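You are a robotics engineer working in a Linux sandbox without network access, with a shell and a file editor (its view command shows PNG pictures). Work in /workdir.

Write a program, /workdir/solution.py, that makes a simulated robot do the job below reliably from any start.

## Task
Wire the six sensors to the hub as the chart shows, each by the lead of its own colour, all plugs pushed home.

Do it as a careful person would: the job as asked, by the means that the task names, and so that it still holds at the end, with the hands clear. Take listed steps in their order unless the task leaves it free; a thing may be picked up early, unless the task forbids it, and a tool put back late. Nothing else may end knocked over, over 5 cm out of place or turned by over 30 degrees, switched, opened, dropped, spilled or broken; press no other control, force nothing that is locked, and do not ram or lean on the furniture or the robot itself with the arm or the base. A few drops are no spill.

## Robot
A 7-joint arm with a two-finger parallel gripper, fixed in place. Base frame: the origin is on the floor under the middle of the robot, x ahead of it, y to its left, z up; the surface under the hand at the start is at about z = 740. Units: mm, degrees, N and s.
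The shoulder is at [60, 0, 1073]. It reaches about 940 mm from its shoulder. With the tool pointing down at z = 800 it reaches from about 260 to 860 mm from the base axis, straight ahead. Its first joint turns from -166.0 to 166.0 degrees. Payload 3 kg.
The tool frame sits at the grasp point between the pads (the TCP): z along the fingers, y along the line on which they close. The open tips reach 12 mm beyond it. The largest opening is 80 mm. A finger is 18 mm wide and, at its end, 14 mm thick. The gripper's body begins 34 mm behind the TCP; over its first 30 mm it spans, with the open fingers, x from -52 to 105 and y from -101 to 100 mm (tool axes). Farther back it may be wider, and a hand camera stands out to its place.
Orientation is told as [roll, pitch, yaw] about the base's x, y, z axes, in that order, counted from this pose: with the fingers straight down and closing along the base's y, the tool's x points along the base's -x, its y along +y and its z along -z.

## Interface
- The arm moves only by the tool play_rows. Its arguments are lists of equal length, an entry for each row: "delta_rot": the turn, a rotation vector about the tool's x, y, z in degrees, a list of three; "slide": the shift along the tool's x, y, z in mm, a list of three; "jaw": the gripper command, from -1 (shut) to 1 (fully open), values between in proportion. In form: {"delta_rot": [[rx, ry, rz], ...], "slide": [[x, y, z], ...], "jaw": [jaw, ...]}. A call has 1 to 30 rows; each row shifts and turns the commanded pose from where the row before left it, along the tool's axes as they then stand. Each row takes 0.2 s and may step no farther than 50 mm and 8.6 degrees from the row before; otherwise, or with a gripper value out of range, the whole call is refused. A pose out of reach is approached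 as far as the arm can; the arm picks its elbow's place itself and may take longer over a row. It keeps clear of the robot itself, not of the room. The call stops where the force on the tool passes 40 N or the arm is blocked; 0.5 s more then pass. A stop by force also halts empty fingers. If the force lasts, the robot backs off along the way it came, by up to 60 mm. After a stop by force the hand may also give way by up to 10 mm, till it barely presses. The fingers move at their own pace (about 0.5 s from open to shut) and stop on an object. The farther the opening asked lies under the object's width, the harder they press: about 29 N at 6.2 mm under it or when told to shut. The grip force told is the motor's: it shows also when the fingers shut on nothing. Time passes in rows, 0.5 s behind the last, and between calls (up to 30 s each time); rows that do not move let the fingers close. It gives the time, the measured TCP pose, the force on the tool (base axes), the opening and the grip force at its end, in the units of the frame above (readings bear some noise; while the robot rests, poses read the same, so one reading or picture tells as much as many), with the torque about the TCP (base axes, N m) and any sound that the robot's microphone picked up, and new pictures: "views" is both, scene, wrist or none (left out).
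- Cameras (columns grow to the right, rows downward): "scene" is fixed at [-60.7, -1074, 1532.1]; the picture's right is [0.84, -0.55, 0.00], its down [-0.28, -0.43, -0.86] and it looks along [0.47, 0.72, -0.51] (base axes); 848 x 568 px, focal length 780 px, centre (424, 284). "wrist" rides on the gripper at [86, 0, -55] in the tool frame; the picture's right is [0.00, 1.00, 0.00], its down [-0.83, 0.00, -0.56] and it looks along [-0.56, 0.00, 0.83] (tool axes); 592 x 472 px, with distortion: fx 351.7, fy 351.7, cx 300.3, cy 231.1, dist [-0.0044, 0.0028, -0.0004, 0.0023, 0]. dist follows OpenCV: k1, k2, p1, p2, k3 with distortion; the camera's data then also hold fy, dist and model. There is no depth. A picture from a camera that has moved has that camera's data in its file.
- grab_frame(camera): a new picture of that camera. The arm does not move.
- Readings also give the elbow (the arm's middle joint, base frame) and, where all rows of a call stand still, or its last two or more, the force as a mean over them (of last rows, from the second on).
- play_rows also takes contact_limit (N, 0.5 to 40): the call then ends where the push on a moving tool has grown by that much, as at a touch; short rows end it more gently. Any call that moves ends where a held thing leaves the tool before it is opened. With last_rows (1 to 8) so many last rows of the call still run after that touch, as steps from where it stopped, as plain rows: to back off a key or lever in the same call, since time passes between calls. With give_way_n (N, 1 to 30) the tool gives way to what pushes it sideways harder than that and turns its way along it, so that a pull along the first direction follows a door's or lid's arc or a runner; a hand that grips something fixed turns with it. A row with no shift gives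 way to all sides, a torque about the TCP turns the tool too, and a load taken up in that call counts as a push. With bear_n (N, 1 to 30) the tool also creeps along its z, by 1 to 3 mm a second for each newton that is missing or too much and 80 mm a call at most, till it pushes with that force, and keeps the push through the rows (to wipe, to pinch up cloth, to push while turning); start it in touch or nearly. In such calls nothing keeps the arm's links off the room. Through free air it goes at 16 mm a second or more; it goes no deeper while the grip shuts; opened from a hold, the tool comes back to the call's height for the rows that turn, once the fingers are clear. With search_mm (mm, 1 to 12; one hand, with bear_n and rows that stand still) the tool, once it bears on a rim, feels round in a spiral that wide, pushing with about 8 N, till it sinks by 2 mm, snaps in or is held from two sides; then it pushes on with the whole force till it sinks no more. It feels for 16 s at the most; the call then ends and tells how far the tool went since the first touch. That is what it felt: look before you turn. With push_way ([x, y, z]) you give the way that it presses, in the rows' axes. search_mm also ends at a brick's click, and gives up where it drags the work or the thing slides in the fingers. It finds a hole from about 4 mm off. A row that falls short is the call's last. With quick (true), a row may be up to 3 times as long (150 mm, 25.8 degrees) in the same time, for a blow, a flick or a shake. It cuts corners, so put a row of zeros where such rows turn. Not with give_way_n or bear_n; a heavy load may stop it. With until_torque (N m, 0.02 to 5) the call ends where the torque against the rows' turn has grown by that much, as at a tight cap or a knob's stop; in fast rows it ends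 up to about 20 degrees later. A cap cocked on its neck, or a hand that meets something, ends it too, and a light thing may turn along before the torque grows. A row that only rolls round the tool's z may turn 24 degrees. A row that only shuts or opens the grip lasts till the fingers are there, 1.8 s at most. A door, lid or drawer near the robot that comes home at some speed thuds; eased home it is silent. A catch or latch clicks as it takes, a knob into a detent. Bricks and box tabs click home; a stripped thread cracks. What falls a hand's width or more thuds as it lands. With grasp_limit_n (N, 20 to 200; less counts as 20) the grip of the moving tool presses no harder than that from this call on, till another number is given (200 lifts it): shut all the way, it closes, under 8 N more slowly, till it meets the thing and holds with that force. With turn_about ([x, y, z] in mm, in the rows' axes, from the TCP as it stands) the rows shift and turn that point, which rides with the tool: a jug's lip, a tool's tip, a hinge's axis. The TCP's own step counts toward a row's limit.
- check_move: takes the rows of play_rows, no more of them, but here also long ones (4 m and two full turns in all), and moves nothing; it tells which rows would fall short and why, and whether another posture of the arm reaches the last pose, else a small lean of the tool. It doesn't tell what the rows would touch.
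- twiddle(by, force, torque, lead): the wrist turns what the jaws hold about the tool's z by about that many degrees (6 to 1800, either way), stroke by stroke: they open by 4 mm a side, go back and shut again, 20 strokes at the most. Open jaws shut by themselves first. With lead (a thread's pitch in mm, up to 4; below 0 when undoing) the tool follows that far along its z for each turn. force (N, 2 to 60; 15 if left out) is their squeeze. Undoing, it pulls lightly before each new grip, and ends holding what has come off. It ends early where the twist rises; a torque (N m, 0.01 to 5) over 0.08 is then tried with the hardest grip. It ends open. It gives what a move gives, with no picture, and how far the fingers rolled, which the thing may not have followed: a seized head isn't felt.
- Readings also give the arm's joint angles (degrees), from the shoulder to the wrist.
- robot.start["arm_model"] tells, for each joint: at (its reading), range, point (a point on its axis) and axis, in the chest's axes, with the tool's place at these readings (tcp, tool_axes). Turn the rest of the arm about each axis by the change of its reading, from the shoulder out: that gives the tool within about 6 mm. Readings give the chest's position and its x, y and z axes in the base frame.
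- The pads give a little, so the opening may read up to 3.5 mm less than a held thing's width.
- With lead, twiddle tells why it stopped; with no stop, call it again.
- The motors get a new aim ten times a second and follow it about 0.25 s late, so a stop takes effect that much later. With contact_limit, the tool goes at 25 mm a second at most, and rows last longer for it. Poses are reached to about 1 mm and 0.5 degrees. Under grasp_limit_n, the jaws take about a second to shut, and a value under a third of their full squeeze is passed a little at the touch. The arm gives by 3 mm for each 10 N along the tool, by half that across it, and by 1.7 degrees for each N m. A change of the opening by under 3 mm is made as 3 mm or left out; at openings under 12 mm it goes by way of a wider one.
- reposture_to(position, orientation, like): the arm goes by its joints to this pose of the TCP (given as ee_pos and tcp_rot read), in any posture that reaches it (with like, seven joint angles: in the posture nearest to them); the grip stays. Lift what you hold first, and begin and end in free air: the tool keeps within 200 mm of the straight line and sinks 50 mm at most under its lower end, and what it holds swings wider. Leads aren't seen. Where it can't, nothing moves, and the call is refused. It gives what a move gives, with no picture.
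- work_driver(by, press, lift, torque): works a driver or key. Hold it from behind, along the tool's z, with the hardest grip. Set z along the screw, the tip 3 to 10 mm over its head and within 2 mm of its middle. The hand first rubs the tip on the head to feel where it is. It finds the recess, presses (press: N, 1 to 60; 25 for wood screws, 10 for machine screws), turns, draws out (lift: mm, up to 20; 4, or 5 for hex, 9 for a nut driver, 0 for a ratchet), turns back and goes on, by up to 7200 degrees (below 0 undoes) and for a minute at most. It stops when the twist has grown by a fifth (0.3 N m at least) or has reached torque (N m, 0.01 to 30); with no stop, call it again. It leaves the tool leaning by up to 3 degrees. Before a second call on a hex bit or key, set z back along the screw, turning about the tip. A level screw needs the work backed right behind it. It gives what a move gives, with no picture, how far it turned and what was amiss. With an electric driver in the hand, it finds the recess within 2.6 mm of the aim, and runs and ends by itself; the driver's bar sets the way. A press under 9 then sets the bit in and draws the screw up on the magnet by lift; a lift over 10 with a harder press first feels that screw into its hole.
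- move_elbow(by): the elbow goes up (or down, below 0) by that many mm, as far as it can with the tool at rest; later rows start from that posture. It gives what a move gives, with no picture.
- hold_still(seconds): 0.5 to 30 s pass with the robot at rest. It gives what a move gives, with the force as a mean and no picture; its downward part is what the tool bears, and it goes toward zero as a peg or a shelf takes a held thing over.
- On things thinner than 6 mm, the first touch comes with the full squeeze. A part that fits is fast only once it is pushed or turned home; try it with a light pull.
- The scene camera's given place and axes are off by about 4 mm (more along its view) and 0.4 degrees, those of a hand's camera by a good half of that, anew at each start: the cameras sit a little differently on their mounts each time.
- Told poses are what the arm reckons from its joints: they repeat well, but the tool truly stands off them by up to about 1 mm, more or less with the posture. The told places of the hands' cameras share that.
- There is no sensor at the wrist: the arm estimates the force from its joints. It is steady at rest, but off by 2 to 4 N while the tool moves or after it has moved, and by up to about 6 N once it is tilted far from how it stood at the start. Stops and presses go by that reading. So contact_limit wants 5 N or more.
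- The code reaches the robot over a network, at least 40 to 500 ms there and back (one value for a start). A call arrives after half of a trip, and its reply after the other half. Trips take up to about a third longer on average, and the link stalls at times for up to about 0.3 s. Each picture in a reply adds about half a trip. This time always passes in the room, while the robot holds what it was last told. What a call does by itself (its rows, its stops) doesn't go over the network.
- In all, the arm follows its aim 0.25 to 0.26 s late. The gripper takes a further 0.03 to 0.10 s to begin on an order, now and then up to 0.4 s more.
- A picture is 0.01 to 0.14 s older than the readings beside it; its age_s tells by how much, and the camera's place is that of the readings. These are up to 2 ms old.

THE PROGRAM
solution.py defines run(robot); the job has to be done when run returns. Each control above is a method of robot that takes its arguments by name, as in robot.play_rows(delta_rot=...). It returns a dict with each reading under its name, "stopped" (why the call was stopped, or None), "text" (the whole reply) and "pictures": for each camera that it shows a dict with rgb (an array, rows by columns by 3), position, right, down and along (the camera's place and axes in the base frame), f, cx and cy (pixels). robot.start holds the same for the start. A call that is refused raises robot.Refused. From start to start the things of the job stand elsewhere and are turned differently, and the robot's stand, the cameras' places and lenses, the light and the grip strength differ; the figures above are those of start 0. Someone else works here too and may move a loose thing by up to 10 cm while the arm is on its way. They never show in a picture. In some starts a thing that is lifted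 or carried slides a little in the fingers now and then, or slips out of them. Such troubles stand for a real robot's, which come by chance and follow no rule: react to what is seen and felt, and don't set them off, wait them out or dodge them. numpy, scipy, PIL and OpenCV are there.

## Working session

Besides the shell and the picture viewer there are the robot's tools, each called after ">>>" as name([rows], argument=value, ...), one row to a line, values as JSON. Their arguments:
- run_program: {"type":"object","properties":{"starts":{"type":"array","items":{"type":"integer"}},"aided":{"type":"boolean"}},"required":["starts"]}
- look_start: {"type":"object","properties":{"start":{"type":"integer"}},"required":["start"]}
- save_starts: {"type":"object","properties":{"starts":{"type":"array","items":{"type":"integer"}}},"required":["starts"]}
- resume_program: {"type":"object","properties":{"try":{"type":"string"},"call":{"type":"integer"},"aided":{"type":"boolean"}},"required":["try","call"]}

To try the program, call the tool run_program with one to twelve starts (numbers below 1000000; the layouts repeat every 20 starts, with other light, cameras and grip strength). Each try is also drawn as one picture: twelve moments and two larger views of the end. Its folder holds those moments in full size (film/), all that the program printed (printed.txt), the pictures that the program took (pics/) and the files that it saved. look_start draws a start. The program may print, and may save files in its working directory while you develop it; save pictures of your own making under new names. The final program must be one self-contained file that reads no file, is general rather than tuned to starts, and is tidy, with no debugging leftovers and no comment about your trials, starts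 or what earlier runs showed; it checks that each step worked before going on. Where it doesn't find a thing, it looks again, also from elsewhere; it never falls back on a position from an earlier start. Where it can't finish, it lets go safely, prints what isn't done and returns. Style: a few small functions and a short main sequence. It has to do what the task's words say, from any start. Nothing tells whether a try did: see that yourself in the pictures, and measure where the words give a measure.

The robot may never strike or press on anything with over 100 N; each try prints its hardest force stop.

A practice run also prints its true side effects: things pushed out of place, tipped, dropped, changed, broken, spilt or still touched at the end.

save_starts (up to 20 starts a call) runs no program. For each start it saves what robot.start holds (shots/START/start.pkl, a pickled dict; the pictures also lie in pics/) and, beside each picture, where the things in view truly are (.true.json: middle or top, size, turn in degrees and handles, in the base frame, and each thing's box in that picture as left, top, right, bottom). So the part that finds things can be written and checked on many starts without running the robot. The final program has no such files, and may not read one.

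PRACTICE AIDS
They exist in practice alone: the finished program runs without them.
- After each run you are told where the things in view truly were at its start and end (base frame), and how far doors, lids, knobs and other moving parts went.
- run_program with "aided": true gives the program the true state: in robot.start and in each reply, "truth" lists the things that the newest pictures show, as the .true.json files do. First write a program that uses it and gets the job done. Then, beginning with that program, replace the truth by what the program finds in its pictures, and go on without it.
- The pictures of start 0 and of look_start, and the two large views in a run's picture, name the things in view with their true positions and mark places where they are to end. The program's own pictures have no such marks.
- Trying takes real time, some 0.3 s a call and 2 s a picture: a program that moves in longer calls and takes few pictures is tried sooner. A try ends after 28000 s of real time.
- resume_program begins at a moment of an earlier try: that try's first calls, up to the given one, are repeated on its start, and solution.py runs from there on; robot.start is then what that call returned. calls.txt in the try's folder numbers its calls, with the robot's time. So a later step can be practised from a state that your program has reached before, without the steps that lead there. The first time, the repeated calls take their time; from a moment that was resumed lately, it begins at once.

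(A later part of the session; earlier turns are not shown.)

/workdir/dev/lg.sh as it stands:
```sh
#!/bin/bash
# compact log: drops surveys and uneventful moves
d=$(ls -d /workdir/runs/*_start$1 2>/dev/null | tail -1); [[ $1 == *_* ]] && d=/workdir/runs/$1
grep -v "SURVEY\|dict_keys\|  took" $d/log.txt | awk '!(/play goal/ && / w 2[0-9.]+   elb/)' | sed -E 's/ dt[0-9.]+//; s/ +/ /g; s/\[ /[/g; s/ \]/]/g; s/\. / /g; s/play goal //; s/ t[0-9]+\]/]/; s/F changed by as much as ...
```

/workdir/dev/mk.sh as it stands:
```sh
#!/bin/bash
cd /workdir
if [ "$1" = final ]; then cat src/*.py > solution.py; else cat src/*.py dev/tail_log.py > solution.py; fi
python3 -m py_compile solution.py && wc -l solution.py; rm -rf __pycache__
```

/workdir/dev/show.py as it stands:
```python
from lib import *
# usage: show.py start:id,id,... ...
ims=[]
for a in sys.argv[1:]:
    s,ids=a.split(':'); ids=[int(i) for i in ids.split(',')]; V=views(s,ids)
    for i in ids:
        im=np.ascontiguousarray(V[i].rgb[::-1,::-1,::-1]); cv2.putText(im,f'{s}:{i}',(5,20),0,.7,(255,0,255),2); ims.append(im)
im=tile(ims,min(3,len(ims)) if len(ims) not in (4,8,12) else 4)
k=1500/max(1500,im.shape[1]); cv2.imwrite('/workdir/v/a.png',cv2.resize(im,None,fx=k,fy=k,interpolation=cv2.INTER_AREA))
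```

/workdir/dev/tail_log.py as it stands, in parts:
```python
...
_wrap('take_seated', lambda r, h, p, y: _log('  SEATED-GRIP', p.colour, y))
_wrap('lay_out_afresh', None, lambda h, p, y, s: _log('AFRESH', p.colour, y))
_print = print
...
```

>>> run_program(starts=[58,53,44,49,56,57,46,48,50,42,41,45])

```text
start 58: the program ran to its end; ended at 898 s after 325 calls; force stops 0; side effects: none; picture: runs/015_start58/film.png
truly, at the start (base frame, mm): blue lead middle [272.0, 334.0, 743.0]; blue plug middle [349.0, 437.0, 747.0], turned -51.0 degrees; blue plug middle [389.0, 386.0, 747.0], turned -51.0 degrees; green lead middle [144.0, 399.0, 743.0]; green plug middle [240.0, 483.0, 747.0], turned -63.0 degrees; green plug middle [269.0, 426.0, 747.0], turned -63.0 degrees; red lead middle [380.0, 248.0, 743.0]; red plug middle [430.0, 366.0, 747.0], turned -37.0 degrees; red plug middle [481.0, 328.0, 747.0], turned -37.0 degrees; yellow lead middle [601.0, -6.0, 743.0]; yellow plug middle [717.0, 47.0, 747.0], turned -80.0 degrees; yellow plug middle [728.0, -16.0, 747.0], turned -80.0 degrees; white lead middle [580.0, 140.0, 744.0]; white plug middle [587.0, 268.0, 747.0], turned -17.0 degrees; white plug middle [649.0, 250.0, 747.0], turned -19.0 degrees; orange lead middle [540.0, 108.0, 745.0]
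truly, at the end (base frame, mm): blue lead middle [374.0, 413.0, 787.0]; blue plug middle [349.0, 582.0, 782.0], turned -44.0 degrees; blue plug middle [545.0, 386.0, 782.0], turned -46.0 degrees; green lead middle [429.0, 357.0, 783.0]; green plug middle [406.0, 526.0, 782.0], turned -44.0 degrees; green plug middle [599.0, 332.0, 782.0], turned -45.0 degrees; red lead middle [392.0, 386.0, 770.0]; red plug middle [462.0, 469.0, 782.0], turned -45.0 degrees; red plug middle [519.0, 413.0, 782.0], turned -45.0 degrees; yellow lead middle [584.0, 195.0, 764.0]; yellow plug middle [653.0, 278.0, 782.0], turned -45.0 degrees; yellow plug middle [710.0, 222.0, 782.0], turned -45.0 degrees; white lead middle [597.0, 194.0, 762.0]; white plug middle [573.0, 359.0, 782.0], turned -45.0 degrees; white plug middle [766.0, 165.0, 782.0], turned -44.0 degrees; orange lead middle [658.0, 140.0, 760.0]
Trying again: the orange plug was not caught squarely.
Trying again: the yellow plug was not caught squarely.
All six sensors are wired.

start 53: the program ran to its end; ended at 871 s after 292 calls; force stops 1, the hardest at 41 N; side effects: none; picture: runs/015_start53/film.png
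truly, at the start (base frame, mm): blue lead middle [343.0, 435.0, 743.0]; blue plug middle [448.0, 508.0, 747.0], turned -70.0 degrees; blue plug middle [470.0, 447.0, 747.0], turned -70.0 degrees; green lead middle [209.0, 523.0, 743.0]; green plug middle [310.0, 603.0, 747.0], turned -66.0 degrees; green plug middle [336.0, 544.0, 747.0], turned -66.0 degrees; red lead middle [563.0, 284.0, 744.0]; red plug middle [549.0, 409.0, 747.0], turned -5.0 degrees; red plug middle [612.0, 404.0, 747.0], turned -10.0 degrees; yellow lead middle [708.0, 11.0, 743.0]; yellow plug middle [744.0, 133.0, 747.0], turned -31.0 degrees; yellow plug middle [799.0, 101.0, 747.0], turned -31.0 degrees; white lead middle [560.0, 225.0, 743.0]; white plug middle [637.0, 336.0, 748.0], turned -49.0 degrees; white plug middle [663.0, 285.0, 747.0], turned -43.0 degrees; orange lead middle [663.0, 187.0, 743.0]
truly, at the end (base frame, mm): blue lead middle [449.0, 484.0, 762.0]; blue plug middle [420.0, 653.0, 782.0], turned -45.0 degrees; blue plug middle [616.0, 457.0, 782.0], turned -45.0 degrees; green lead middle [502.0, 428.0, 764.0]; green plug middle [476.0, 597.0, 782.0], turned -45.0 degrees; green plug middle [670.0, 403.0, 781.0], turned -45.0 degrees; red lead middle [533.0, 404.0, 762.0]; red plug middle [533.0, 540.0, 782.0], turned -44.0 degrees; red plug middle [590.0, 483.0, 781.0], turned -44.0 degrees; yellow lead middle [672.0, 258.0, 759.0]; yellow plug middle [724.0, 349.0, 782.0], turned -45.0 degrees; yellow plug middle [781.0, 292.0, 781.0], turned -44.0 degrees; white lead middle [661.0, 277.0, 761.0]; white plug middle [643.0, 430.0, 782.0], turned -45.0 degrees; white plug middle [837.0, 236.0, 782.0], turned -46.0 degrees; orange lead middle [722.0, 215.0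, 767.0]
All six sensors are wired.

start 44: the program ran to its end; ended at 701 s after 260 calls; force stops 0; side effects: none; picture: runs/015_start44/film.png
truly, at the start (base frame, mm): blue lead middle [309.0, 348.0, 743.0]; blue plug middle [399.0, 439.0, 747.0], turned -59.0 degrees; blue plug middle [432.0, 384.0, 747.0], turned -59.0 degrees; green lead middle [230.0, 476.0, 743.0]; green plug middle [339.0, 543.0, 747.0], turned -73.0 degrees; green plug middle [358.0, 482.0, 747.0], turned -73.0 degrees; red lead middle [482.0, 219.0, 743.0]; red plug middle [513.0, 343.0, 747.0], turned -28.0 degrees; red plug middle [569.0, 313.0, 747.0], turned -28.0 degrees; yellow lead middle [614.0, -99.0, 742.0]; yellow plug middle [685.0, 8.0, 748.0], turned -48.0 degrees; yellow plug middle [727.0, -40.0, 747.0], turned -48.0 degrees; white lead middle [577.0, 81.0, 743.0]; white plug middle [590.0, 209.0, 747.0], turned -20.0 degrees; white plug middle [650.0, 187.0, 747.0], turned -20.0 degrees; orange lead middle [703.0, 24.0, 743.0]
truly, at the end (base frame, mm): blue lead middle [412.0, 377.0, 763.0]; blue plug middle [384.0, 547.0, 782.0], turned -45.0 degrees; blue plug middle [581.0, 351.0, 782.0], turned -45.0 degrees; green lead middle [490.0, 342.0, 773.0]; green plug middle [441.0, 490.0, 782.0], turned -44.0 degrees; green plug middle [634.0, 297.0, 782.0], turned -46.0 degrees; red lead middle [450.0, 313.0, 758.0]; red plug middle [498.0, 434.0, 782.0], turned -45.0 degrees; red plug middle [554.0, 377.0, 782.0], turned -44.0 degrees; yellow lead middle [630.0, 130.0, 762.0]; yellow plug middle [689.0, 243.0, 782.0], turned -45.0 degrees; yellow plug middle [745.0, 186.0, 782.0], turned -45.0 degrees; white lead middle [634.0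, 154.0, 765.0]; white plug middle [608.0, 324.0, 782.0], turned -45.0 degrees; white plug middle [802.0, 130.0, 782.0], turned -45.0 degrees; orange lead middle [689.0, 101.0, 762.0]
All six sensors are wired.

start 49: the program crashed; ended at 820 s after 250 calls; force stops 0; side effects: sr blue lead a is still touched; picture: runs/015_start49/film.png
truly, at the start (base frame, mm): blue lead middle [301.0, 323.0, 744.0]; blue plug middle [328.0, 448.0, 747.0], turned -27.0 degrees; blue plug middle [385.0, 418.0, 747.0], turned -28.0 degrees; green lead middle [230.0, 507.0, 743.0]; green plug middle [285.0, 623.0, 747.0], turned -40.0 degrees; green plug middle [334.0, 582.0, 747.0], turned -40.0 degrees; red lead middle [381.0, 314.0, 744.0]; red plug middle [453.0, 410.0, 747.0], turned -55.0 degrees; red plug middle [503.0, 369.0, 747.0], turned -52.0 degrees; yellow lead middle [620.0, 38.0, 743.0]; yellow plug middle [691.0, 144.0, 747.0], turned -48.0 degrees; yellow plug middle [734.0, 98.0, 747.0], turned -48.0 degrees; white lead middle [468.0, 218.0, 743.0]; white plug middle [544.0, 322.0, 747.0], turned -51.0 degrees; white plug middle [584.0, 272.0, 747.0], turned -51.0 degrees; orange lead middle [525.0, 21.0, 744.0]
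truly, at the end (base frame, mm): blue lead middle [195.0, 485.0, 754.0]; blue plug middle [314.0, 618.0, 782.0], turned -44.0 degrees; blue plug middle [270.0, 439.0, 748.0], turned -49.0 degrees; green lead middle [391.0, 394.0, 766.0]; green plug middle [371.0, 561.0, 782.0], turned -44.0 degrees; red lead middle [374.0, 386.0, 760.0]; yellow lead middle [583.0, 144.0, 769.0]; yellow plug middle [691.0, 150.0, 748.0], turned -61.0 degrees; yellow plug middle [674.0, 257.0, 782.0], turned -45.0 degrees; white lead middle [563.0, 226.0, 761.0]; white plug middle [731.0, 201.0, 782.0], turned -45.0 degrees; orange lead middle [486.0, 210.0, 752.0]; orange plug middle [596.0, 124.0, 748.0], turned -89.0 degrees
Trying again: the blue plug was not caught squarely.
Traceback (most recent call last):
  File "solution.py", line 1315, in run
    try: _run(robot)
         ~~~~^^^^^^^
  File "solution.py", line 1245, in run
    wire_up(hand, wiring, seated)
    ~~~~~~~^^^^^^^^^^^^^^^^^^^^^^
  File "solution.py", line 1229, in wire_up
    handle_one(hand, survey(hand, wiring, seated, setbacks), wiring, seated, tries)
    ~~~~~~~~~~^^^^^^^^^^^^^^^^^^^^^^^^^^^^^^^^^^^^^^^^^^^^^^^^^^^^^^^^^^^^^^^^^^^^^
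  File "solution.py", line 1179, in handle_one
    lay_out_afresh(hand, end, twins[y], y, scene)
    ~~~~~~~~~~~~~~^^^^^^^^^^^^^^^^^^^^^^^^^^^^^^^
  File "solution.py", line 1273, in g
    if before: before(*a, **k)
               ~~~~~~^^^^^^^^^
TypeError: <lambda>() takes 4 positional arguments but 5 were given

start 56: the program crashed; ended at 665 s after 250 calls; force stops 0; side effects: sr red lead b is still touched; picture: runs/015_start56/film.png
truly, at the start (base frame, mm): blue lead middle [414.0, 364.0, 743.0]; blue plug middle [512.0, 446.0, 747.0], turned -64.0 degrees; blue plug middle [540.0, 388.0, 747.0], turned -64.0 degrees; green lead middle [332.0, 413.0, 745.0]; green plug middle [373.0, 521.0, 748.0], turned 167.0 degrees; green plug middle [428.0, 495.0, 747.0], turned 128.0 degrees; red lead middle [516.0, 293.0, 743.0]; red plug middle [609.0, 381.0, 747.0], turned -61.0 degrees; red plug middle [640.0, 325.0, 747.0], turned -61.0 degrees; yellow lead middle [657.0, -76.0, 742.0]; yellow plug middle [702.0, 43.0, 747.0], turned -35.0 degrees; yellow plug middle [755.0, 6.0, 747.0], turned -35.0 degrees; white lead middle [590.0, 138.0, 743.0]; white plug middle [679.0, 231.0, 747.0], turned -58.0 degrees; white plug middle [713.0, 177.0, 747.0], turned -58.0 degrees; orange lead middle [724.0, 86.0, 743.0]
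truly, at the end (base frame, mm): blue lead middle [482.0, 381.0, 761.0]; blue plug middle [651.0, 351.0, 781.0], turned -46.0 degrees; green lead middle [565.0, 346.0, 777.0]; green plug middle [705.0, 297.0, 782.0], turned 134.0 degrees; red lead middle [462.0, 337.0, 752.0]; red plug middle [625.0, 377.0, 782.0], turned -45.0 degrees; yellow lead middle [668.0, -51.0, 743.0]; yellow plug middle [731.0, 79.0, 748.0], turned -36.0 degrees; yellow plug middle [764.0, 2.0, 748.0], turned -29.0 degrees; white lead middle [704.0, 157.0, 759.0]; white plug middle [679.0, 324.0, 782.0], turned -45.0 degrees; white plug middle [872.0, 130.0, 782.0], turned -45.0 degrees; orange lead middle [760.0, 102.0, 762.0]; orange plug middle [733.0, 269.0, 782.0], turned -44.0 degrees; orange plug middle [929.0, 73.0, 782.0], turned -46.0 degrees; wiring chart middle [811.0, 451.0, 873.0], turned -44.0 degrees
Traceback (most recent call last):
  File "solution.py", line 1315, in run
    try: _run(robot)
         ~~~~^^^^^^^
  File "solution.py", line 1245, in run
    wire_up(hand, wiring, seated)
    ~~~~~~~^^^^^^^^^^^^^^^^^^^^^^
  File "solution.py", line 1229, in wire_up
    handle_one(hand, survey(hand, wiring, seated, setbacks), wiring, seated, tries)
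    ~~~~~~~~~~^^^^^^^^^^^^^^^^^^^^^^^^^^^^^^^^^^^^^^^^^^^^^^^^^^^^^^^^^^^^^^^^^^^^^
  File "solution.py", line 1179, in handle_one
    lay_out_afresh(hand, end, twins[y], y, scene)
    ~~~~~~~~~~~~~~^^^^^^^^^^^^^^^^^^^^^^^^^^^^^^^
  File "solution.py", line 1273, in g
    if before: before(*a, **k)
               ~~~~~~^^^^^^^^^
TypeError: <lambda>() takes 4 positional arguments but 5 were given

start 57: the program ran to its end; ended at 754 s after 288 calls; force stops 0; side effects: none; picture: runs/015_start57/film.png
truly, at the start (base frame, mm): blue lead middle [397.0, 326.0, 743.0]; blue plug middle [439.0, 447.0, 747.0], turned -34.0 degrees; blue plug middle [492.0, 411.0, 747.0], turned -34.0 degrees; green lead middle [174.0, 393.0, 743.0]; green plug middle [295.0, 436.0, 747.0], turned -85.0 degrees; green plug middle [301.0, 372.0, 747.0], turned -85.0 degrees; red lead middle [458.0, 144.0, 748.0]; red plug middle [503.0, 267.0, 748.0], turned -27.0 degrees; red plug middle [543.0, 232.0, 749.0], turned -34.0 degrees; yellow lead middle [588.0, -90.0, 741.0]; yellow plug middle [629.0, 31.0, 747.0], turned -34.0 degrees; yellow plug middle [682.0, -4.0, 747.0], turned -34.0 degrees; white lead middle [518.0, 220.0, 744.0]; white plug middle [588.0, 330.0, 747.0], turned -46.0 degrees; white plug middle [628.0, 281.0, 747.0], turned -50.0 degrees; orange lead middle [534.0, 151.0, 744.0]
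truly, at the end (base frame, mm): blue lead middle [412.0, 379.0, 761.0]; blue plug middle [385.0, 547.0, 782.0], turned -45.0 degrees; blue plug middle [581.0, 351.0, 782.0], turned -45.0 degrees; green lead middle [465.0, 322.0, 768.0]; green plug middle [441.0, 490.0, 782.0], turned -45.0 degrees; red lead middle [433.0, 329.0, 761.0]; red plug middle [498.0, 434.0, 782.0], turned -45.0 degrees; red plug middle [554.0, 377.0, 782.0], turned -45.0 degrees; white plug middle [802.0, 129.0, 781.0], turned -43.0 degrees; orange plug middle [857.0, 74.0, 782.0], turned -48.0 degrees; wiring chart middle [694.0, 544.0, 873.0], turned -45.0 degrees
All six sensors are wired.

start 46: the program ran to its end; ended at 729 s after 274 calls; force stops 0; side effects: none; picture: runs/015_start46/film.png
truly, at the start (base frame, mm): blue lead middle [257.0, 280.0, 744.0]; blue plug middle [328.0, 388.0, 747.0], turned -45.0 degrees; blue plug middle [370.0, 338.0, 747.0], turned -48.0 degrees; green lead middle [269.0, 362.0, 746.0]; green plug middle [337.0, 469.0, 748.0], turned -44.0 degrees; green plug middle [385.0, 424.0, 748.0], turned -48.0 degrees; red lead middle [337.0, 399.0, 743.0]; red plug middle [450.0, 459.0, 747.0], turned -77.0 degrees; red plug middle [466.0, 397.0, 747.0], turned -76.0 degrees; yellow lead middle [666.0, -69.0, 743.0]; yellow plug middle [723.0, 45.0, 747.0], turned -41.0 degrees; yellow plug middle [771.0, 3.0, 747.0], turned -41.0 degrees; white lead middle [469.0, 135.0, 743.0]; white plug middle [498.0, 260.0, 747.0], turned -27.0 degrees; white plug middle [555.0, 230.0, 747.0], turned -27.0 degrees; orange lead middle [625.0, 101.0, 743.0]
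truly, at the end (base frame, mm): blue lead middle [376.0, 414.0, 762.0]; blue plug middle [349.0, 582.0, 782.0], turned -45.0 degrees; blue plug middle [546.0, 386.0, 782.0], turned -45.0 degrees; green lead middle [429.0, 357.0, 786.0]; green plug middle [406.0, 525.0, 782.0], turned -43.0 degrees; green plug middle [599.0, 332.0, 782.0], turned -45.0 degrees; red lead middle [400.0, 373.0, 771.0]; red plug middle [461.0, 470.0, 781.0], turned -47.0 degrees; red plug middle [519.0, 413.0, 782.0], turned -45.0 degrees; yellow lead middle [596.0, 165.0, 759.0]; yellow plug middle [653.0, 278.0, 782.0], turned -45.0 degrees; yellow plug middle [710.0, 222.0, 782.0], turned -45.0 degrees; white lead middle [597.0, 190.0, 766.0]; white plug middle [573.0, 359.0, 782.0], turned -45.0 degrees; white plug middle [766.0, 165.0, 781.0], turned -45.0 degrees; orange lead middle [656.0, 140.0, 761.0]
All six sensors are wired.

start 48: the program ran to its end; ended at 739 s after 246 calls; force stops 0; side effects: none; picture: runs/015_start48/film.png
truly, at the start (base frame, mm): blue lead middle [365.0, 425.0, 745.0]; blue plug middle [408.0, 545.0, 747.0], turned -32.0 degrees; blue plug middle [461.0, 511.0, 747.0], turned -38.0 degrees; green lead middle [203.0, 360.0, 741.0]; green plug middle [267.0, 472.0, 747.0], turned -45.0 degrees; green plug middle [313.0, 427.0, 747.0], turned -45.0 degrees; red lead middle [404.0, 356.0, 744.0]; red plug middle [507.0, 431.0, 747.0], turned -67.0 degrees; red plug middle [532.0, 372.0, 747.0], turned -69.0 degrees; yellow lead middle [681.0, 18.0, 743.0]; yellow plug middle [722.0, 139.0, 747.0], turned -33.0 degrees; yellow plug middle [776.0, 104.0, 747.0], turned -33.0 degrees; white lead middle [481.0, 241.0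, 743.0]; white plug middle [568.0, 335.0, 747.0], turned -57.0 degrees; white plug middle [603.0, 281.0, 747.0], turned -57.0 degrees; orange lead middle [531.0, 149.0, 743.0]
truly, at the end (base frame, mm): blue lead middle [377.0, 483.0, 764.0]; blue plug middle [349.0, 653.0, 781.0], turned -44.0 degrees; blue plug middle [546.0, 457.0, 782.0], turned -45.0 degrees; green lead middle [430.0, 428.0, 767.0]; green plug middle [406.0, 597.0, 782.0], turned -45.0 degrees; green plug middle [599.0, 403.0, 782.0], turned -45.0 degrees; red lead middle [400.0, 432.0, 760.0]; red plug middle [462.0, 540.0, 782.0], turned -45.0 degrees; red plug middle [519.0, 483.0, 782.0], turned -45.0 degrees; yellow lead middle [595.0, 245.0, 770.0]; yellow plug middle [653.0, 349.0, 782.0], turned -45.0 degrees; yellow plug middle [710.0, 293.0, 782.0], turned -46.0 degrees; white lead middle [598.0, 262.0, 761.0]; white plug middle [573.0, 430.0, 782.0], turned -45.0 degrees; white plug middle [766.0, 236.0, 782.0], turned -45.0 degrees; orange lead middle [654.0, 207.0, 763.0]
All six sensors are wired.

start 50: the program ran to its end; ended at 753 s after 273 calls; force stops 1, the hardest at 40 N; side effects: none; picture: runs/015_start50/film.png
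truly, at the start (base frame, mm): blue lead middle [344.0, 289.0, 743.0]; blue plug middle [414.0, 396.0, 747.0], turned -48.0 degrees; blue plug middle [457.0, 348.0, 747.0], turned -48.0 degrees; green lead middle [271.0, 481.0, 743.0]; green plug middle [382.0, 544.0, 747.0], turned -75.0 degrees; green plug middle [399.0, 483.0, 747.0], turned -75.0 degrees; red lead middle [439.0, 164.0, 744.0]; red plug middle [488.0, 283.0, 747.0], turned -38.0 degrees; red plug middle [540.0, 242.0, 747.0], turned -39.0 degrees; yellow lead middle [752.0, -78.0, 743.0]; yellow plug middle [788.0, 45.0, 747.0], turned -31.0 degrees; yellow plug middle [843.0, 12.0, 747.0], turned -31.0 degrees; white lead middle [522.0, 206.0, 743.0]; white plug middle [612.0, 302.0, 747.0], turned -58.0 degrees; white plug middle [641.0, 244.0, 747.0], turned -54.0 degrees; orange lead middle [606.0, 26.0, 743.0]
truly, at the end (base frame, mm): blue lead middle [431.0, 369.0, 770.0]; blue plug middle [385.0, 547.0, 782.0], turned -44.0 degrees; blue plug middle [581.0, 350.0, 782.0], turned -45.0 degrees; green lead middle [475.0, 340.0, 774.0]; green plug middle [442.0, 490.0, 782.0], turned -41.0 degrees; green plug middle [634.0, 297.0, 781.0], turned 130.0 degrees; red lead middle [458.0, 307.0, 759.0]; red plug middle [498.0, 434.0, 782.0], turned -45.0 degrees; red plug middle [554.0, 377.0, 781.0], turned -45.0 degrees; yellow lead middle [622.0, 154.0, 765.0]; yellow plug middle [689.0, 243.0, 782.0], turned -45.0 degrees; yellow plug middle [745.0, 186.0, 781.0], turned -45.0 degrees; white lead middle [632.0, 156.0, 761.0]; white plug middle [608.0, 324.0, 782.0], turned -45.0 degrees; white plug middle [801.0, 130.0, 781.0], turned -46.0 degrees; orange lead middle [689.0, 107.0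, 760.0]
Trying again: the yellow plug was not caught squarely.
All six sensors are wired.

start 42: the program crashed; ended at 768 s after 277 calls; force stops 0; side effects: sr red lead b is still touched; picture: runs/015_start42/film.png
truly, at the start (base frame, mm): blue lead middle [315.0, 393.0, 743.0]; blue plug middle [403.0, 486.0, 747.0], turned -58.0 degrees; blue plug middle [437.0, 432.0, 747.0], turned -58.0 degrees; green lead middle [346.0, 511.0, 743.0]; green plug middle [442.0, 595.0, 747.0], turned -63.0 degrees; green plug middle [471.0, 538.0, 747.0], turned -63.0 degrees; red lead middle [543.0, 325.0, 743.0]; red plug middle [586.0, 446.0, 747.0], turned -34.0 degrees; red plug middle [639.0, 410.0, 747.0], turned -34.0 degrees; yellow lead middle [804.0, 23.0, 743.0]; yellow plug middle [843.0, 145.0, 747.0], turned -32.0 degrees; yellow plug middle [898.0, 110.0, 747.0], turned -32.0 degrees; white lead middle [620.0, 212.0, 744.0]; white plug middle [667.0, 332.0, 747.0], turned -35.0 degrees; white plug middle [718.0, 294.0, 747.0], turned -38.0 degrees; orange lead middle [664.0, 165.0, 744.0]
truly, at the end (base frame, mm): blue lead middle [312.0, 472.0, 756.0]; blue plug middle [295.0, 292.0, 688.0], turned 167.0 degrees; green lead middle [356.0, 509.0, 752.0]; green plug middle [447.0, 522.0, 748.0], turned -34.0 degrees; red lead middle [483.0, 377.0, 753.0]; red plug middle [493.0, 475.0, 748.0], turned -49.0 degrees; red plug middle [588.0, 482.0, 781.0], turned -44.0 degrees; yellow lead middle [661.0, 254.0, 765.0]; yellow plug middle [724.0, 348.0, 783.0], turned -42.0 degrees; yellow plug middle [780.0, 293.0, 782.0], turned -45.0 degrees; white lead middle [687.0, 274.0, 763.0]; white plug middle [643.0, 430.0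, 782.0], turned -45.0 degrees; white plug middle [837.0, 236.0, 782.0], turned -46.0 degrees; orange lead middle [746.0, 218.0, 763.0]; orange plug middle [698.0, 375.0, 781.0], turned -42.0 degrees; orange plug middle [893.0, 180.0, 781.0], turned -47.0 degrees
Trying again: the red plug was not caught squarely.
Traceback (most recent call last):
  File "solution.py", line 1315, in run
    try: _run(robot)
         ~~~~^^^^^^^
  File "solution.py", line 1245, in run
    wire_up(hand, wiring, seated)
    ~~~~~~~^^^^^^^^^^^^^^^^^^^^^^
  File "solution.py", line 1229, in wire_up
    handle_one(hand, survey(hand, wiring, seated, setbacks), wiring, seated, tries)
    ~~~~~~~~~~^^^^^^^^^^^^^^^^^^^^^^^^^^^^^^^^^^^^^^^^^^^^^^^^^^^^^^^^^^^^^^^^^^^^^
  File "solution.py", line 1179, in handle_one
    lay_out_afresh(hand, end, twins[y], y, scene)
    ~~~~~~~~~~~~~~^^^^^^^^^^^^^^^^^^^^^^^^^^^^^^^
  File "solution.py", line 1273, in g
    if before: before(*a, **k)
               ~~~~~~^^^^^^^^^
TypeError: <lambda>() takes 4 positional arguments but 5 were given

start 41: the program crashed; ended at 734 s after 258 calls; force stops 0; side effects: sr blue lead a is still touched; picture: runs/015_start41/film.png
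truly, at the start (base frame, mm): blue lead middle [238.0, 359.0, 745.0]; blue plug middle [350.0, 417.0, 748.0], turned -76.0 degrees; blue plug middle [369.0, 355.0, 747.0], turned -74.0 degrees; green lead middle [268.0, 445.0, 743.0]; green plug middle [303.0, 568.0, 747.0], turned -30.0 degrees; green plug middle [358.0, 537.0, 747.0], turned -32.0 degrees; red lead middle [387.0, 307.0, 744.0]; red plug middle [451.0, 421.0, 747.0], turned -42.0 degrees; red plug middle [495.0, 372.0, 747.0], turned -45.0 degrees; yellow lead middle [754.0, -17.0, 743.0]; yellow plug middle [749.0, 111.0, 747.0], turned -12.0 degrees; yellow plug middle [811.0, 98.0, 747.0], turned -12.0 degrees; white lead middle [444.0, 254.0, 745.0]; white plug middle [549.0, 329.0, 747.0], turned -65.0 degrees; white plug middle [571.0, 268.0, 747.0], turned -70.0 degrees; orange lead middle [576.0, 122.0, 743.0]
truly, at the end (base frame, mm): blue lead middle [288.0, 446.0, 754.0]; blue plug middle [349.0, 583.0, 782.0], turned -46.0 degrees; blue plug middle [425.0, 440.0, 748.0], turned -55.0 degrees; green lead middle [449.0, 356.0, 772.0]; green plug middle [406.0, 525.0, 782.0], turned -42.0 degrees; green plug middle [599.0, 332.0, 782.0], turned 134.0 degrees; red lead middle [389.0, 364.0, 754.0]; red plug middle [447.0, 467.0, 748.0], turned -62.0 degrees; red plug middle [519.0, 413.0, 782.0], turned -45.0 degrees; yellow lead middle [754.0, -17.0, 743.0]; yellow plug middle [749.0, 111.0, 747.0], turned -12.0 degrees; yellow plug middle [811.0, 98.0, 747.0], turned -12.0 degrees; white lead middle [595.0, 194.0, 765.0]; white plug middle [573.0, 359.0, 782.0], turned -45.0 degrees; white plug middle [766.0, 165.0, 782.0], turned -45.0 degrees; orange lead middle [567.0, 169.0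, 751.0]
Traceback (most recent call last):
  File "solution.py", line 1315, in run
    try: _run(robot)
         ~~~~^^^^^^^
  File "solution.py", line 1245, in run
    wire_up(hand, wiring, seated)
    ~~~~~~~^^^^^^^^^^^^^^^^^^^^^^
  File "solution.py", line 1229, in wire_up
    handle_one(hand, survey(hand, wiring, seated, setbacks), wiring, seated, tries)
    ~~~~~~~~~~^^^^^^^^^^^^^^^^^^^^^^^^^^^^^^^^^^^^^^^^^^^^^^^^^^^^^^^^^^^^^^^^^^^^^
  File "solution.py", line 1179, in handle_one
    lay_out_afresh(hand, end, twins[y], y, scene)
    ~~~~~~~~~~~~~~^^^^^^^^^^^^^^^^^^^^^^^^^^^^^^^
  File "solution.py", line 1273, in g
    if before: before(*a, **k)
               ~~~~~~^^^^^^^^^
TypeError: <lambda>() takes 4 positional arguments but 5 were given

start 45: the program ran to its end; ended at 1121 s after 361 calls; force stops 0; side effects: none; picture: runs/015_start45/film.png
truly, at the start (base frame, mm): blue lead middle [282.0, 434.0, 745.0]; blue plug middle [392.0, 499.0, 747.0], turned -74.0 degrees; blue plug middle [409.0, 438.0, 747.0], turned -74.0 degrees; green lead middle [310.0, 514.0, 743.0]; green plug middle [380.0, 596.0, 747.0], turned -31.0 degrees; green plug middle [434.0, 563.0, 747.0], turned -31.0 degrees; red lead middle [374.0, 431.0, 743.0]; red plug middle [480.0, 503.0, 747.0], turned -70.0 degrees; red plug middle [502.0, 443.0, 747.0], turned -70.0 degrees; yellow lead middle [674.0, 102.0, 743.0]; yellow plug middle [767.0, 190.0, 747.0], turned -61.0 degrees; yellow plug middle [798.0, 134.0, 747.0], turned -61.0 degrees; white lead middle [493.0, 377.0, 743.0]; white plug middle [572.0, 485.0, 747.0], turned -74.0 degrees; white plug middle [590.0, 423.0, 747.0], turned -74.0 degrees; orange lead middle [620.0, 226.0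, 743.0]
truly, at the end (base frame, mm): blue lead middle [414.0, 518.0, 768.0]; blue plug middle [384.0, 689.0, 782.0], turned -45.0 degrees; blue plug middle [581.0, 492.0, 782.0], turned -45.0 degrees; green lead middle [460.0, 472.0, 767.0]; green plug middle [441.0, 632.0, 782.0], turned -45.0 degrees; green plug middle [635.0, 438.0, 782.0], turned -45.0 degrees; red lead middle [442.0, 460.0, 760.0]; red plug middle [498.0, 575.0, 782.0], turned -45.0 degrees; red plug middle [554.0, 519.0, 782.0], turned -45.0 degrees; yellow lead middle [623.0, 298.0, 772.0]; yellow plug middle [689.0, 384.0, 782.0], turned 135.0 degrees; yellow plug middle [745.0, 328.0, 782.0], turned -45.0 degrees; white lead middle [671.0, 317.0, 777.0]; white plug middle [608.0, 464.0, 782.0], turned -43.0 degrees; white plug middle [801.0, 272.0, 782.0], turned 134.0 degrees; orange lead middle [690.0, 246.0, 759.0]
Trying again: the yellow plug sits askew in the fingers.
All six sensors are wired.
```

```bash
cd /workdir && sed -i "s/lambda h, p, y, s: _log('AFRESH'/lambda h, p, y, *a: _log('AFRESH'/" dev/tail_log.py && dev/mk.sh && dev/lg.sh 42 | grep -v "^\[[0-9]*\] \[" | cut -c1-130; python3 dev/t14.py 015
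```

```text
1316 solution.py
[7] rig [668.2 427.4 741.] 45.04 mount [2.3 2.3 -1.4 -0.1 -0 -0.2]
[8] chart v 9 {'orange': 5, 'white': 3, 'yellow': 6, 'red': 1, 'green': 4, 'blue': 2}
[11] JOB red[-32.5 7.9 7.4] h10.5 p-0.0 q1.00 -> 95
[14] site v13 red[-32.4 7.9 7.4] h10.8 p0.0 q1.00 32 3236 45
[14] grip cost15.2 [-42.1 6.6 15.7 0.8 19 0.] 31 True [16 0.2 18.]
[20] held v17 red[-45.7 93.7 43.1] h-0.4 p0.7 q0.87 exp d [0 0.9 -0.5] h-0.4 p0.1 w 13.7
[26] HOME red 95
[29] JOB blue[-159.5 166.3 7.4] h-12.8 p-0.0 q0.98 -> 57
[32] site v21 blue[-159 166.3 7.2] h-12.5 p-0.7 q0.99 31 7677 45
[32] grip cost1.6 [-165.5 168.2 15.6 -22.5 18.3 0.] 31 True [0 0 2.]
[38] held v25 blue[-45.8 55.6 42.8] h-0.1 p1.1 q0.88 exp d [0 0.6 0.1] h-0.1 p0.1 w 13.7
[44] HOME blue 57
[47] JOB green[-40.2 277.7 7.4] h-17.8 p-0.0 q0.96 -> 255
[50] site v29 green[-40.4 277.9 7.5] h-18.2 p-0.9 q0.99 28 3438 36
[50] grip cost2.2 [-44 278.6 15.6 -8.2 18.1 0.] 31 True [0 0 2.]
[56] held v33 green[-46.2 254.4 42.1] h-0.0 p1.0 q0.74 exp d [-0 0.6 -0.3] h-0.0 p-0.1 w 13.7
[62] HOME green 255
[65] JOB white[-67.6 -66.6 7.4] h10.9 p0.0 q0.99 -> 19
[68] site v37 white[-68.1 -66.9 7.5] h10.0 p0.0 q1.00 33 6518 54
[68] grip cost0.0 [-74.8 -68.1 15.7 10 19 0.] 28 True [0 0 2.]
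[74] held v41 white[-46.6 18.9 43.1] h0.2 p-0.2 q0.65 exp d [-0 0.6 -1.] h0.2 p-0.2 w 13.7
[80] HOME white 19
[83] JOB orange[-61.8 -213.4 7.4] h-27.9 p-0.0 q0.99 -> -57
[86] site v45 orange[-62 -213 7.6] h-27.8 p-0.8 q0.99 30 4718 63
[86] grip cost1.1 [-67.9 -209.9 15.6 -27.8 18.2 0.] 28 True [0 0 2.]
[92] held v49 orange[-45.6 -57.3 41.6] h-0.0 p2.6 q0.83 exp d [0 0.6 0.5] h-0.0 p-0.1 w 13.7
[98] HOME orange -57
[101] JOB blue[-140.6 226.5 7.4] h28.7 p0.0 q0.97 -> 335
[104] site v53 blue[-140.6 226.4 7.8] h28.8 p0.6 q0.97 32 6052 63
[104] grip cost7.8 [-145.6 219.5 16.1 38.8 24.6 0.] 31 True [-29.6 -23.8 2.]
[110] held v57 blue[-46 334.6 42.5] h-0.0 p-4.9 q0.47 exp d [0 0.6 -0.3] h-0.0 p-0.0 w 13.7
[116] HOME blue 335
[119] JOB orange[-95 -267.1 7.4] h-47.6 p-0.0 q0.98 -> -335
[122] site v61 orange[-95.3 -267 7.7] h-47.1 p-1.1 q0.99 32 5120 108
[122] grip cost0.0 [-99.7 -262.3 15.6 -47.1 17.9 0.] 28 True [0 0 2.]
[128] held v65 orange[-46.2 -335.4 42.1] h-0.2 p2.9 q0.56 exp d [0 0.9 -0.1] h-0.2 p0.2 w 13.7
[132] SEARCH [0.2 1.2] 1.6
[136] HOME orange -335
[139] JOB white[-17.9 -118.3 7.4] h-31.9 p-0.0 q1.00 -> -255
[142] site v69 white[-18.1 -118.2 7.7] h-32.6 p-0.2 q1.00 30 4909 63
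[142] grip cost20.5 [-74 -94.3 14.3 23.4 6 0.] 26 False [6.3 -14.7 18.]
[146] spot [-80 -171.6] 0
[150] LAID white [-150.7 -171.5 102.9 -0.2 6.1 -0.1]
[153] JOB white[-65.5 -182.1 7.4] h-21.6 p-0.0 q1.00 -> -255
[156] site v76 white[-70.3 -183.1 12.4] h-10.5 p-20.8 q0.86 29 4782 72
[156] grip cost0.0 [-73.9 -182.4 17.8 -10.5 -1.8 0.] 28 True [0 0 2.]
[162] held v80 white[-46.1 -255.4 42.1] h-0.0 p0.5 q0.64 exp d [0 0.3 0.1] h-0.0 p-0.0 w 14.1
[168] HOME white -255
[171] JOB yellow[-61.2 -387.2 7.4] h11.3 p-0.0 q1.00 -> -175
[174] site v84 yellow[-61.2 -386.8 7.5] h12.5 p-1.3 q0.99 29 3430 81
[174] grip cost5.2 [-68.6 -387.2 15.9 -7.5 22.7 0.] 35 True [0 0 2.]
[180] held v88 yellow[-46.1 -175.7 41.3] h0.0 p0.4 q0.39 exp d [-0 0.9 -0.3] h0.0 p-0.1 w 13.7
[186] HOME yellow -175
[189] JOB yellow[-80 -341.4 7.4] h-57.5 p-0.0 q0.96 -> -95
[192] site v92 yellow[-80.5 -341.2 7.7] h-57.4 p-0.1 q0.91 31 3827 81
[192] grip cost11.8 [-88.9 -335.3 15.7 -37.4 18.9 0.] 35 True [-29.2 -38.1 18.]
[199] held v96 yellow[-45.6 -96 42.8] h-0.0 p-0.0 q0.76 exp d [0 0.9 -0.4] h-0.0 p-0.0 w 13.3
[203] SEARCH [-2.2 2.] -5.2
[207] HOME yellow -95
[210] JOB green[-60.8 214.3 7.4] h-17.3 p-0.0 q0.98 -> -19
[213] site v100 green[-60.7 214.4 7.2] h-16.9 p-1.2 q0.99 27 6776 99
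[213] grip cost2.0 [-67.9 213.5 15.6 -16.9 17.8 0.] 28 True [7.7 -2.3 2.]
[219] held v104 green[-45.5 -19.4 41.9] h0.2 p1.2 q0.79 exp d [-0 0.6 -0.3] h0.2 p0.1 w 13.7
[225] HOME green -19
[228] JOB red[-42.9 72.2 7.4] h-2.1 p-0.0 q0.86 -> 175
[231] site v108 red[-43.3 71.5 7.4] h-3.6 p-0.4 q0.84 26 7692 99
[231] grip cost19.2 [-96.4 69.2 49.8 -0 -8 0.] 16 False [0 0 2.]
[237] >> the red plug was not caught squarely.
[243] SEATS v117 o-335:0.4 w-255:-0.5 y-175:-0.5 y-95:-0.8 o-57:0.0 g-19:-0.8 w19:-0.7 b57:-0.6 r95:-0.6 g255:-0.6 b335:0.4
[246] JOB red[-43.1 71.5 7.4] h-4.7 p-0.0 q1.00 -> 175
[249] site v121 red[-43.1 71.4 7.5] h-4.3 p-1.4 q0.67 30 7219 99
[249] grip cost20.2 [-131.2 52.3 18.8 42.3 6 0.] 16 False [0 0 2.]
[253] spot [-129.4 18.8] 17
[257] LAID red [-138.8 46.2 103 40.6 6.1 0.]
[260] JOB red[-24.8 122.3 7.4] h16.8 p-0.0 q1.00 -> 175
[263] site v128 red[-24.5 122.2 7.6] h17.6 p-0.6 q0.93 30 8748 99
[263] grip cost23.1 [-83.5 103.5 14.3 17.5 6 0.] 16 False [-4.8 15.3 18.]
[267] spot [-90 156.7] 0
[271] LAID red [-160.7 156.6 103 -0 6 0.1]
[274] JOB red[-89.4 156.9 7.4] h-3.8 p-0.0 q1.00 -> 175
[277] SEATED-GRIP red 95
[277] Traceback (most recent call last):
 File "solution.py", line 1315, in run
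 try: _run(robot)
 ~~~~^^^^^^^
 File "solution.py", line 1245, in run
 wire_up(hand, wiring, seated)
 ~~~~~~~^^^^^^^^^^^^^^^^^^^^^^
 File "solution.py", line 1229, in wire_up
 handle_one(hand, survey(hand, wiring, seated, setbacks), wiring, seated, tries)
 ~~~~~~~~~~^^^^^^^^^^^^^^^^^^^^^^^^^^^^^^^^^^^^^^^^^^^^^^^^^^^^^^^^^^^^^^^^^^^^^
 File "solution.py", line 1179, in handle_one
 lay_out_afresh(hand, end, twins[y], y, scene)
 ~~~~~~~~~~~~~~^^^^^^^^^^^^^^^^^^^^^^^^^^^^^^^
 File "solution.py", line 1273, in g
 if before: before(*a, **k)
 ~~~~~~^^^^^^^^^
TypeError: <lambda>() takes 4 positional arguments but 5 were given

0 25 2 next plug grip 0 home 0 pop 0 moved [51, 83] w>4 2
25 50 6 next plug grip 5 home 5 pop 0 moved [23, 45, 46, 77, 78, 145] w>4 0
50 75 14 next plug grip 13 home 13 pop 1 moved [59, 61, 64, 68, 70, 71, 73, 73, 75, 83, 85, 101, 107, 125] w>4 0
75 105 9 next plug grip 5 home 4 pop 1 moved [13, 31, 39, 54, 67, 75, 88, 94, 117] w>4 0
105 300 4 next plug grip 1 home 1 pop 0 moved [20, 41, 55, 105] w>4 0
cost 0 2 84 home 83 pop 0 ['ew in the fingers.']
cost 2 5 21 home 21 pop 0 []
cost 5 10 22 home 22 pop 0 []
cost 10 15 5 home 5 pop 0 []
cost 15 20 4 home 3 pop 0 ['t caught squarely.']
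cost 20 300 0 home 0 pop 0 []
```

View /workdir/runs/015_start42/film.png

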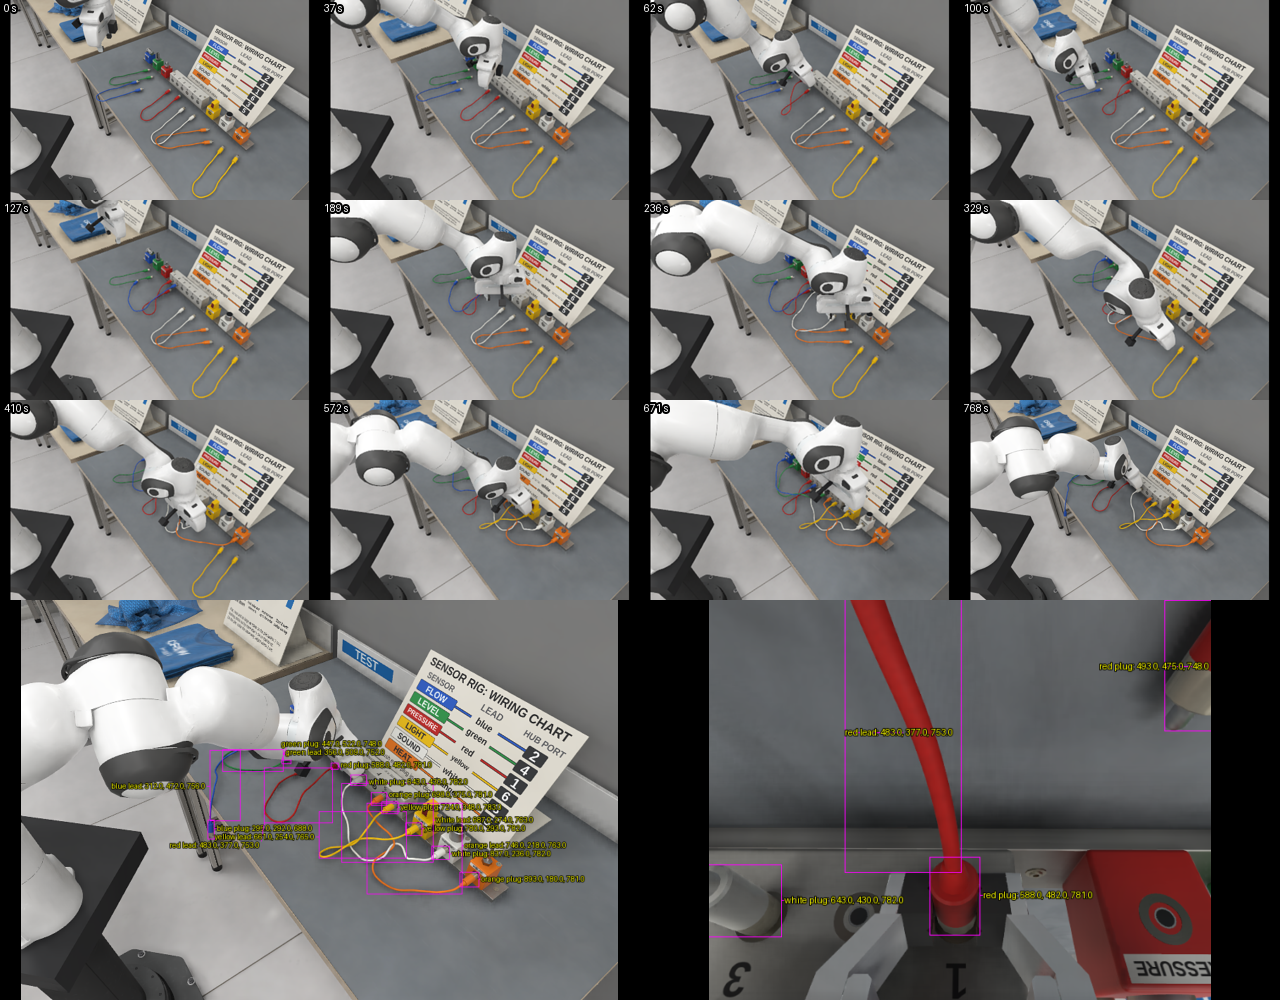

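```bash
cd /workdir && sed -n '/^\[228/,$p' runs/015_start42/log.txt | sed -E 's/ +/ /g' | cut -c1-200 | head -50; python3 dev/show.py 42:121,122,123,124,128,129,130,131,133
```

```text
[228 t629] SURVEY v107 dt0.6 r175(-43,72,-2)
[228 t629] JOB dt0.0 red[-42.9 72.2 7.4] h-2.1 p-0.0 q0.86 -> 175
[231 t638] site v108 dt1.6 red[-43.3 71.5 7.4] h-3.6 p-0.4 q0.84 26 7692 99
[231 t638] grip dt4.5 cost19.2 [-96.4 69.2 49.8 -0. -8. 0. ] 16 False [0. 0. 2.]
[233 t651] play goal [-96.4 69.2 49.8 -0. -8. 0. ] off [ 0.7 0.2 0.3 -0.1 0.1 -0.1] F [-1.1 -1.3 2. ] w 15.9 elb 1220 
[237 t656] >> Trying again: the red plug was not caught squarely.
[243 t669] SEATS v117 o-335:0.4 w-255:-0.5 y-175:-0.5 y-95:-0.8 o-57:0.0 g-19:-0.8 w19:-0.7 b57:-0.6 r95:-0.6 g255:-0.6 b335:0.4
[246 t676] SURVEY v120 dt0.4 r175(-43,71,-5)
[246 t676] JOB dt0.0 red[-43.1 71.5 7.4] h-4.7 p-0.0 q1.00 -> 175
[249 t686] site v121 dt3.5 red[-43.1 71.4 7.5] h-4.3 p-1.4 q0.67 30 7219 99
[249 t686] grip dt3.2 cost20.2 [-131.2 52.3 18.8 42.3 6. 0. ] 16 False [0. 0. 2.]
[251 t699] play goal [-131.2 52.3 18.8 42.3 6. 0. ] off [-0.2 0.3 0.2 -0.1 0.1 -0.2] F [-1.9 -0.1 1.9] w 16.3 elb 1217 
[253 t702] took v124 w 3.0
[253 t702] spot dt0.3 [-129.4 18.8] 17
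[254 t703] play goal [-221.1 -8.9 78. 16.8 6. 0. ] off [84.8 57.8 -0.1 24. 0.2 0. ] F [ 4.7 3. -0.9] w 3.0 row 4: F changed by as much as was asked; th elb 1255 
[255 t707] play goal [-131.3 53. 17.9 41.2 6.1 0. ] off [-0.8 -1.1 0.5 -1. -0. -0. ] F [-0.7 -1.1 0.9] w 3.0 elb 1220 
[257 t710] LAID red [-138.8 46.2 103. 40.6 6.1 0. ]
[260 t718] SURVEY v127 dt0.4 r175(-25,122,17)
[260 t718] JOB dt0.0 red[-24.8 122.3 7.4] h16.8 p-0.0 q1.00 -> 175
[263 t728] site v128 dt1.2 red[-24.5 122.2 7.6] h17.6 p-0.6 q0.93 30 8748 99
[263 t728] grip dt0.4 cost23.1 [-83.5 103.5 14.3 17.5 6. 0. ] 16 False [-4.8 15.3 18. ]
[265 t738] play goal [-83.5 103.5 14.3 17.5 6. 0. ] off [-0.4 0.4 -0.1 0. 0. 0. ] F [-0.2 -1.5 0.5] w 15.9 elb 1195 
[267 t742] took v131 w 2.6
[267 t742] spot dt0.2 [-90. 156.7] 0
[268 t745] play goal [-143. 156.7 78. -0. 5.9 0. ] off [ 0.3 -0.4 -0.2 -0. 0.1 0.1] F [ 0.5 -1.1 -0.5] w 2.6 elb 1274 
[269 t749] play goal [-152. 156.7 17.9 -0. 5.9 0. ] off [ 0.3 0. -0.4 -0. 0.1 0.1] F [-1. -1.8 -0.3] w 2.6 elb 1243 
[271 t752] play goal [-160.7 156.6 103. -0. 6. 0.1] off [ 2.6 -0.5 -1.5 -0. 0.3 0.1] F [ 9.3 -0.9 -4.2] w 22.9 elb 1295 
[271 t752] LAID red [-160.7 156.6 103. -0. 6. 0.1]
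[272 t755] play goal [-204. 280. 275. 0. 0. 0.] off [ 0.5 0.4 -0.5 -0. 0. 0.2] F [-1. -1.1 1.2] w 79.9 pop, pop, thud elb 1366 
[274 t760] SURVEY v134 dt0.3 r175(-89,157,-4)
[274 t760] JOB dt0.0 red[-89.4 156.9 7.4] h-3.8 p-0.0 q1.00 -> 175
[276 t766] play goal [-21.3 95. 45.8 0. 19. 0. ] off [ 0.1 0.2 0.4 -0. 0. 0.1] F [-1.8 -1.3 0.5] w 25.2 elb 1184 
[277 t767] SEATED-GRIP red 95
[277 t767] Traceback (most recent call last):
 File "solution.py", line 1315, in run
 try: _run(robot)
 ~~~~^^^^^^^
 File "solution.py", line 1245, in run
 wire_up(hand, wiring, seated)
 ~~~~~~~^^^^^^^^^^^^^^^^^^^^^^
 File "solution.py", line 1229, in wire_up
 handle_one(hand, survey(hand, wiring, seated, setbacks), wiring, seated, tries)
 ~~~~~~~~~~^^^^^^^^^^^^^^^^^^^^^^^^^^^^^^^^^^^^^^^^^^^^^^^^^^^^^^^^^^^^^^^^^^^^^
 File "solution.py", line 1179, in handle_one
 lay_out_afresh(hand, end, twins[y], y, scene)
 ~~~~~~~~~~~~~~^^^^^^^^^^^^^^^^^^^^^^^^^^^^^^^
 File "solution.py", line 1273, in g
 if before: before(*a, **k)
 ~~~~~~^^^^^^^^^
TypeError: <lambda>() takes 4 positional arguments but 5 were given
```

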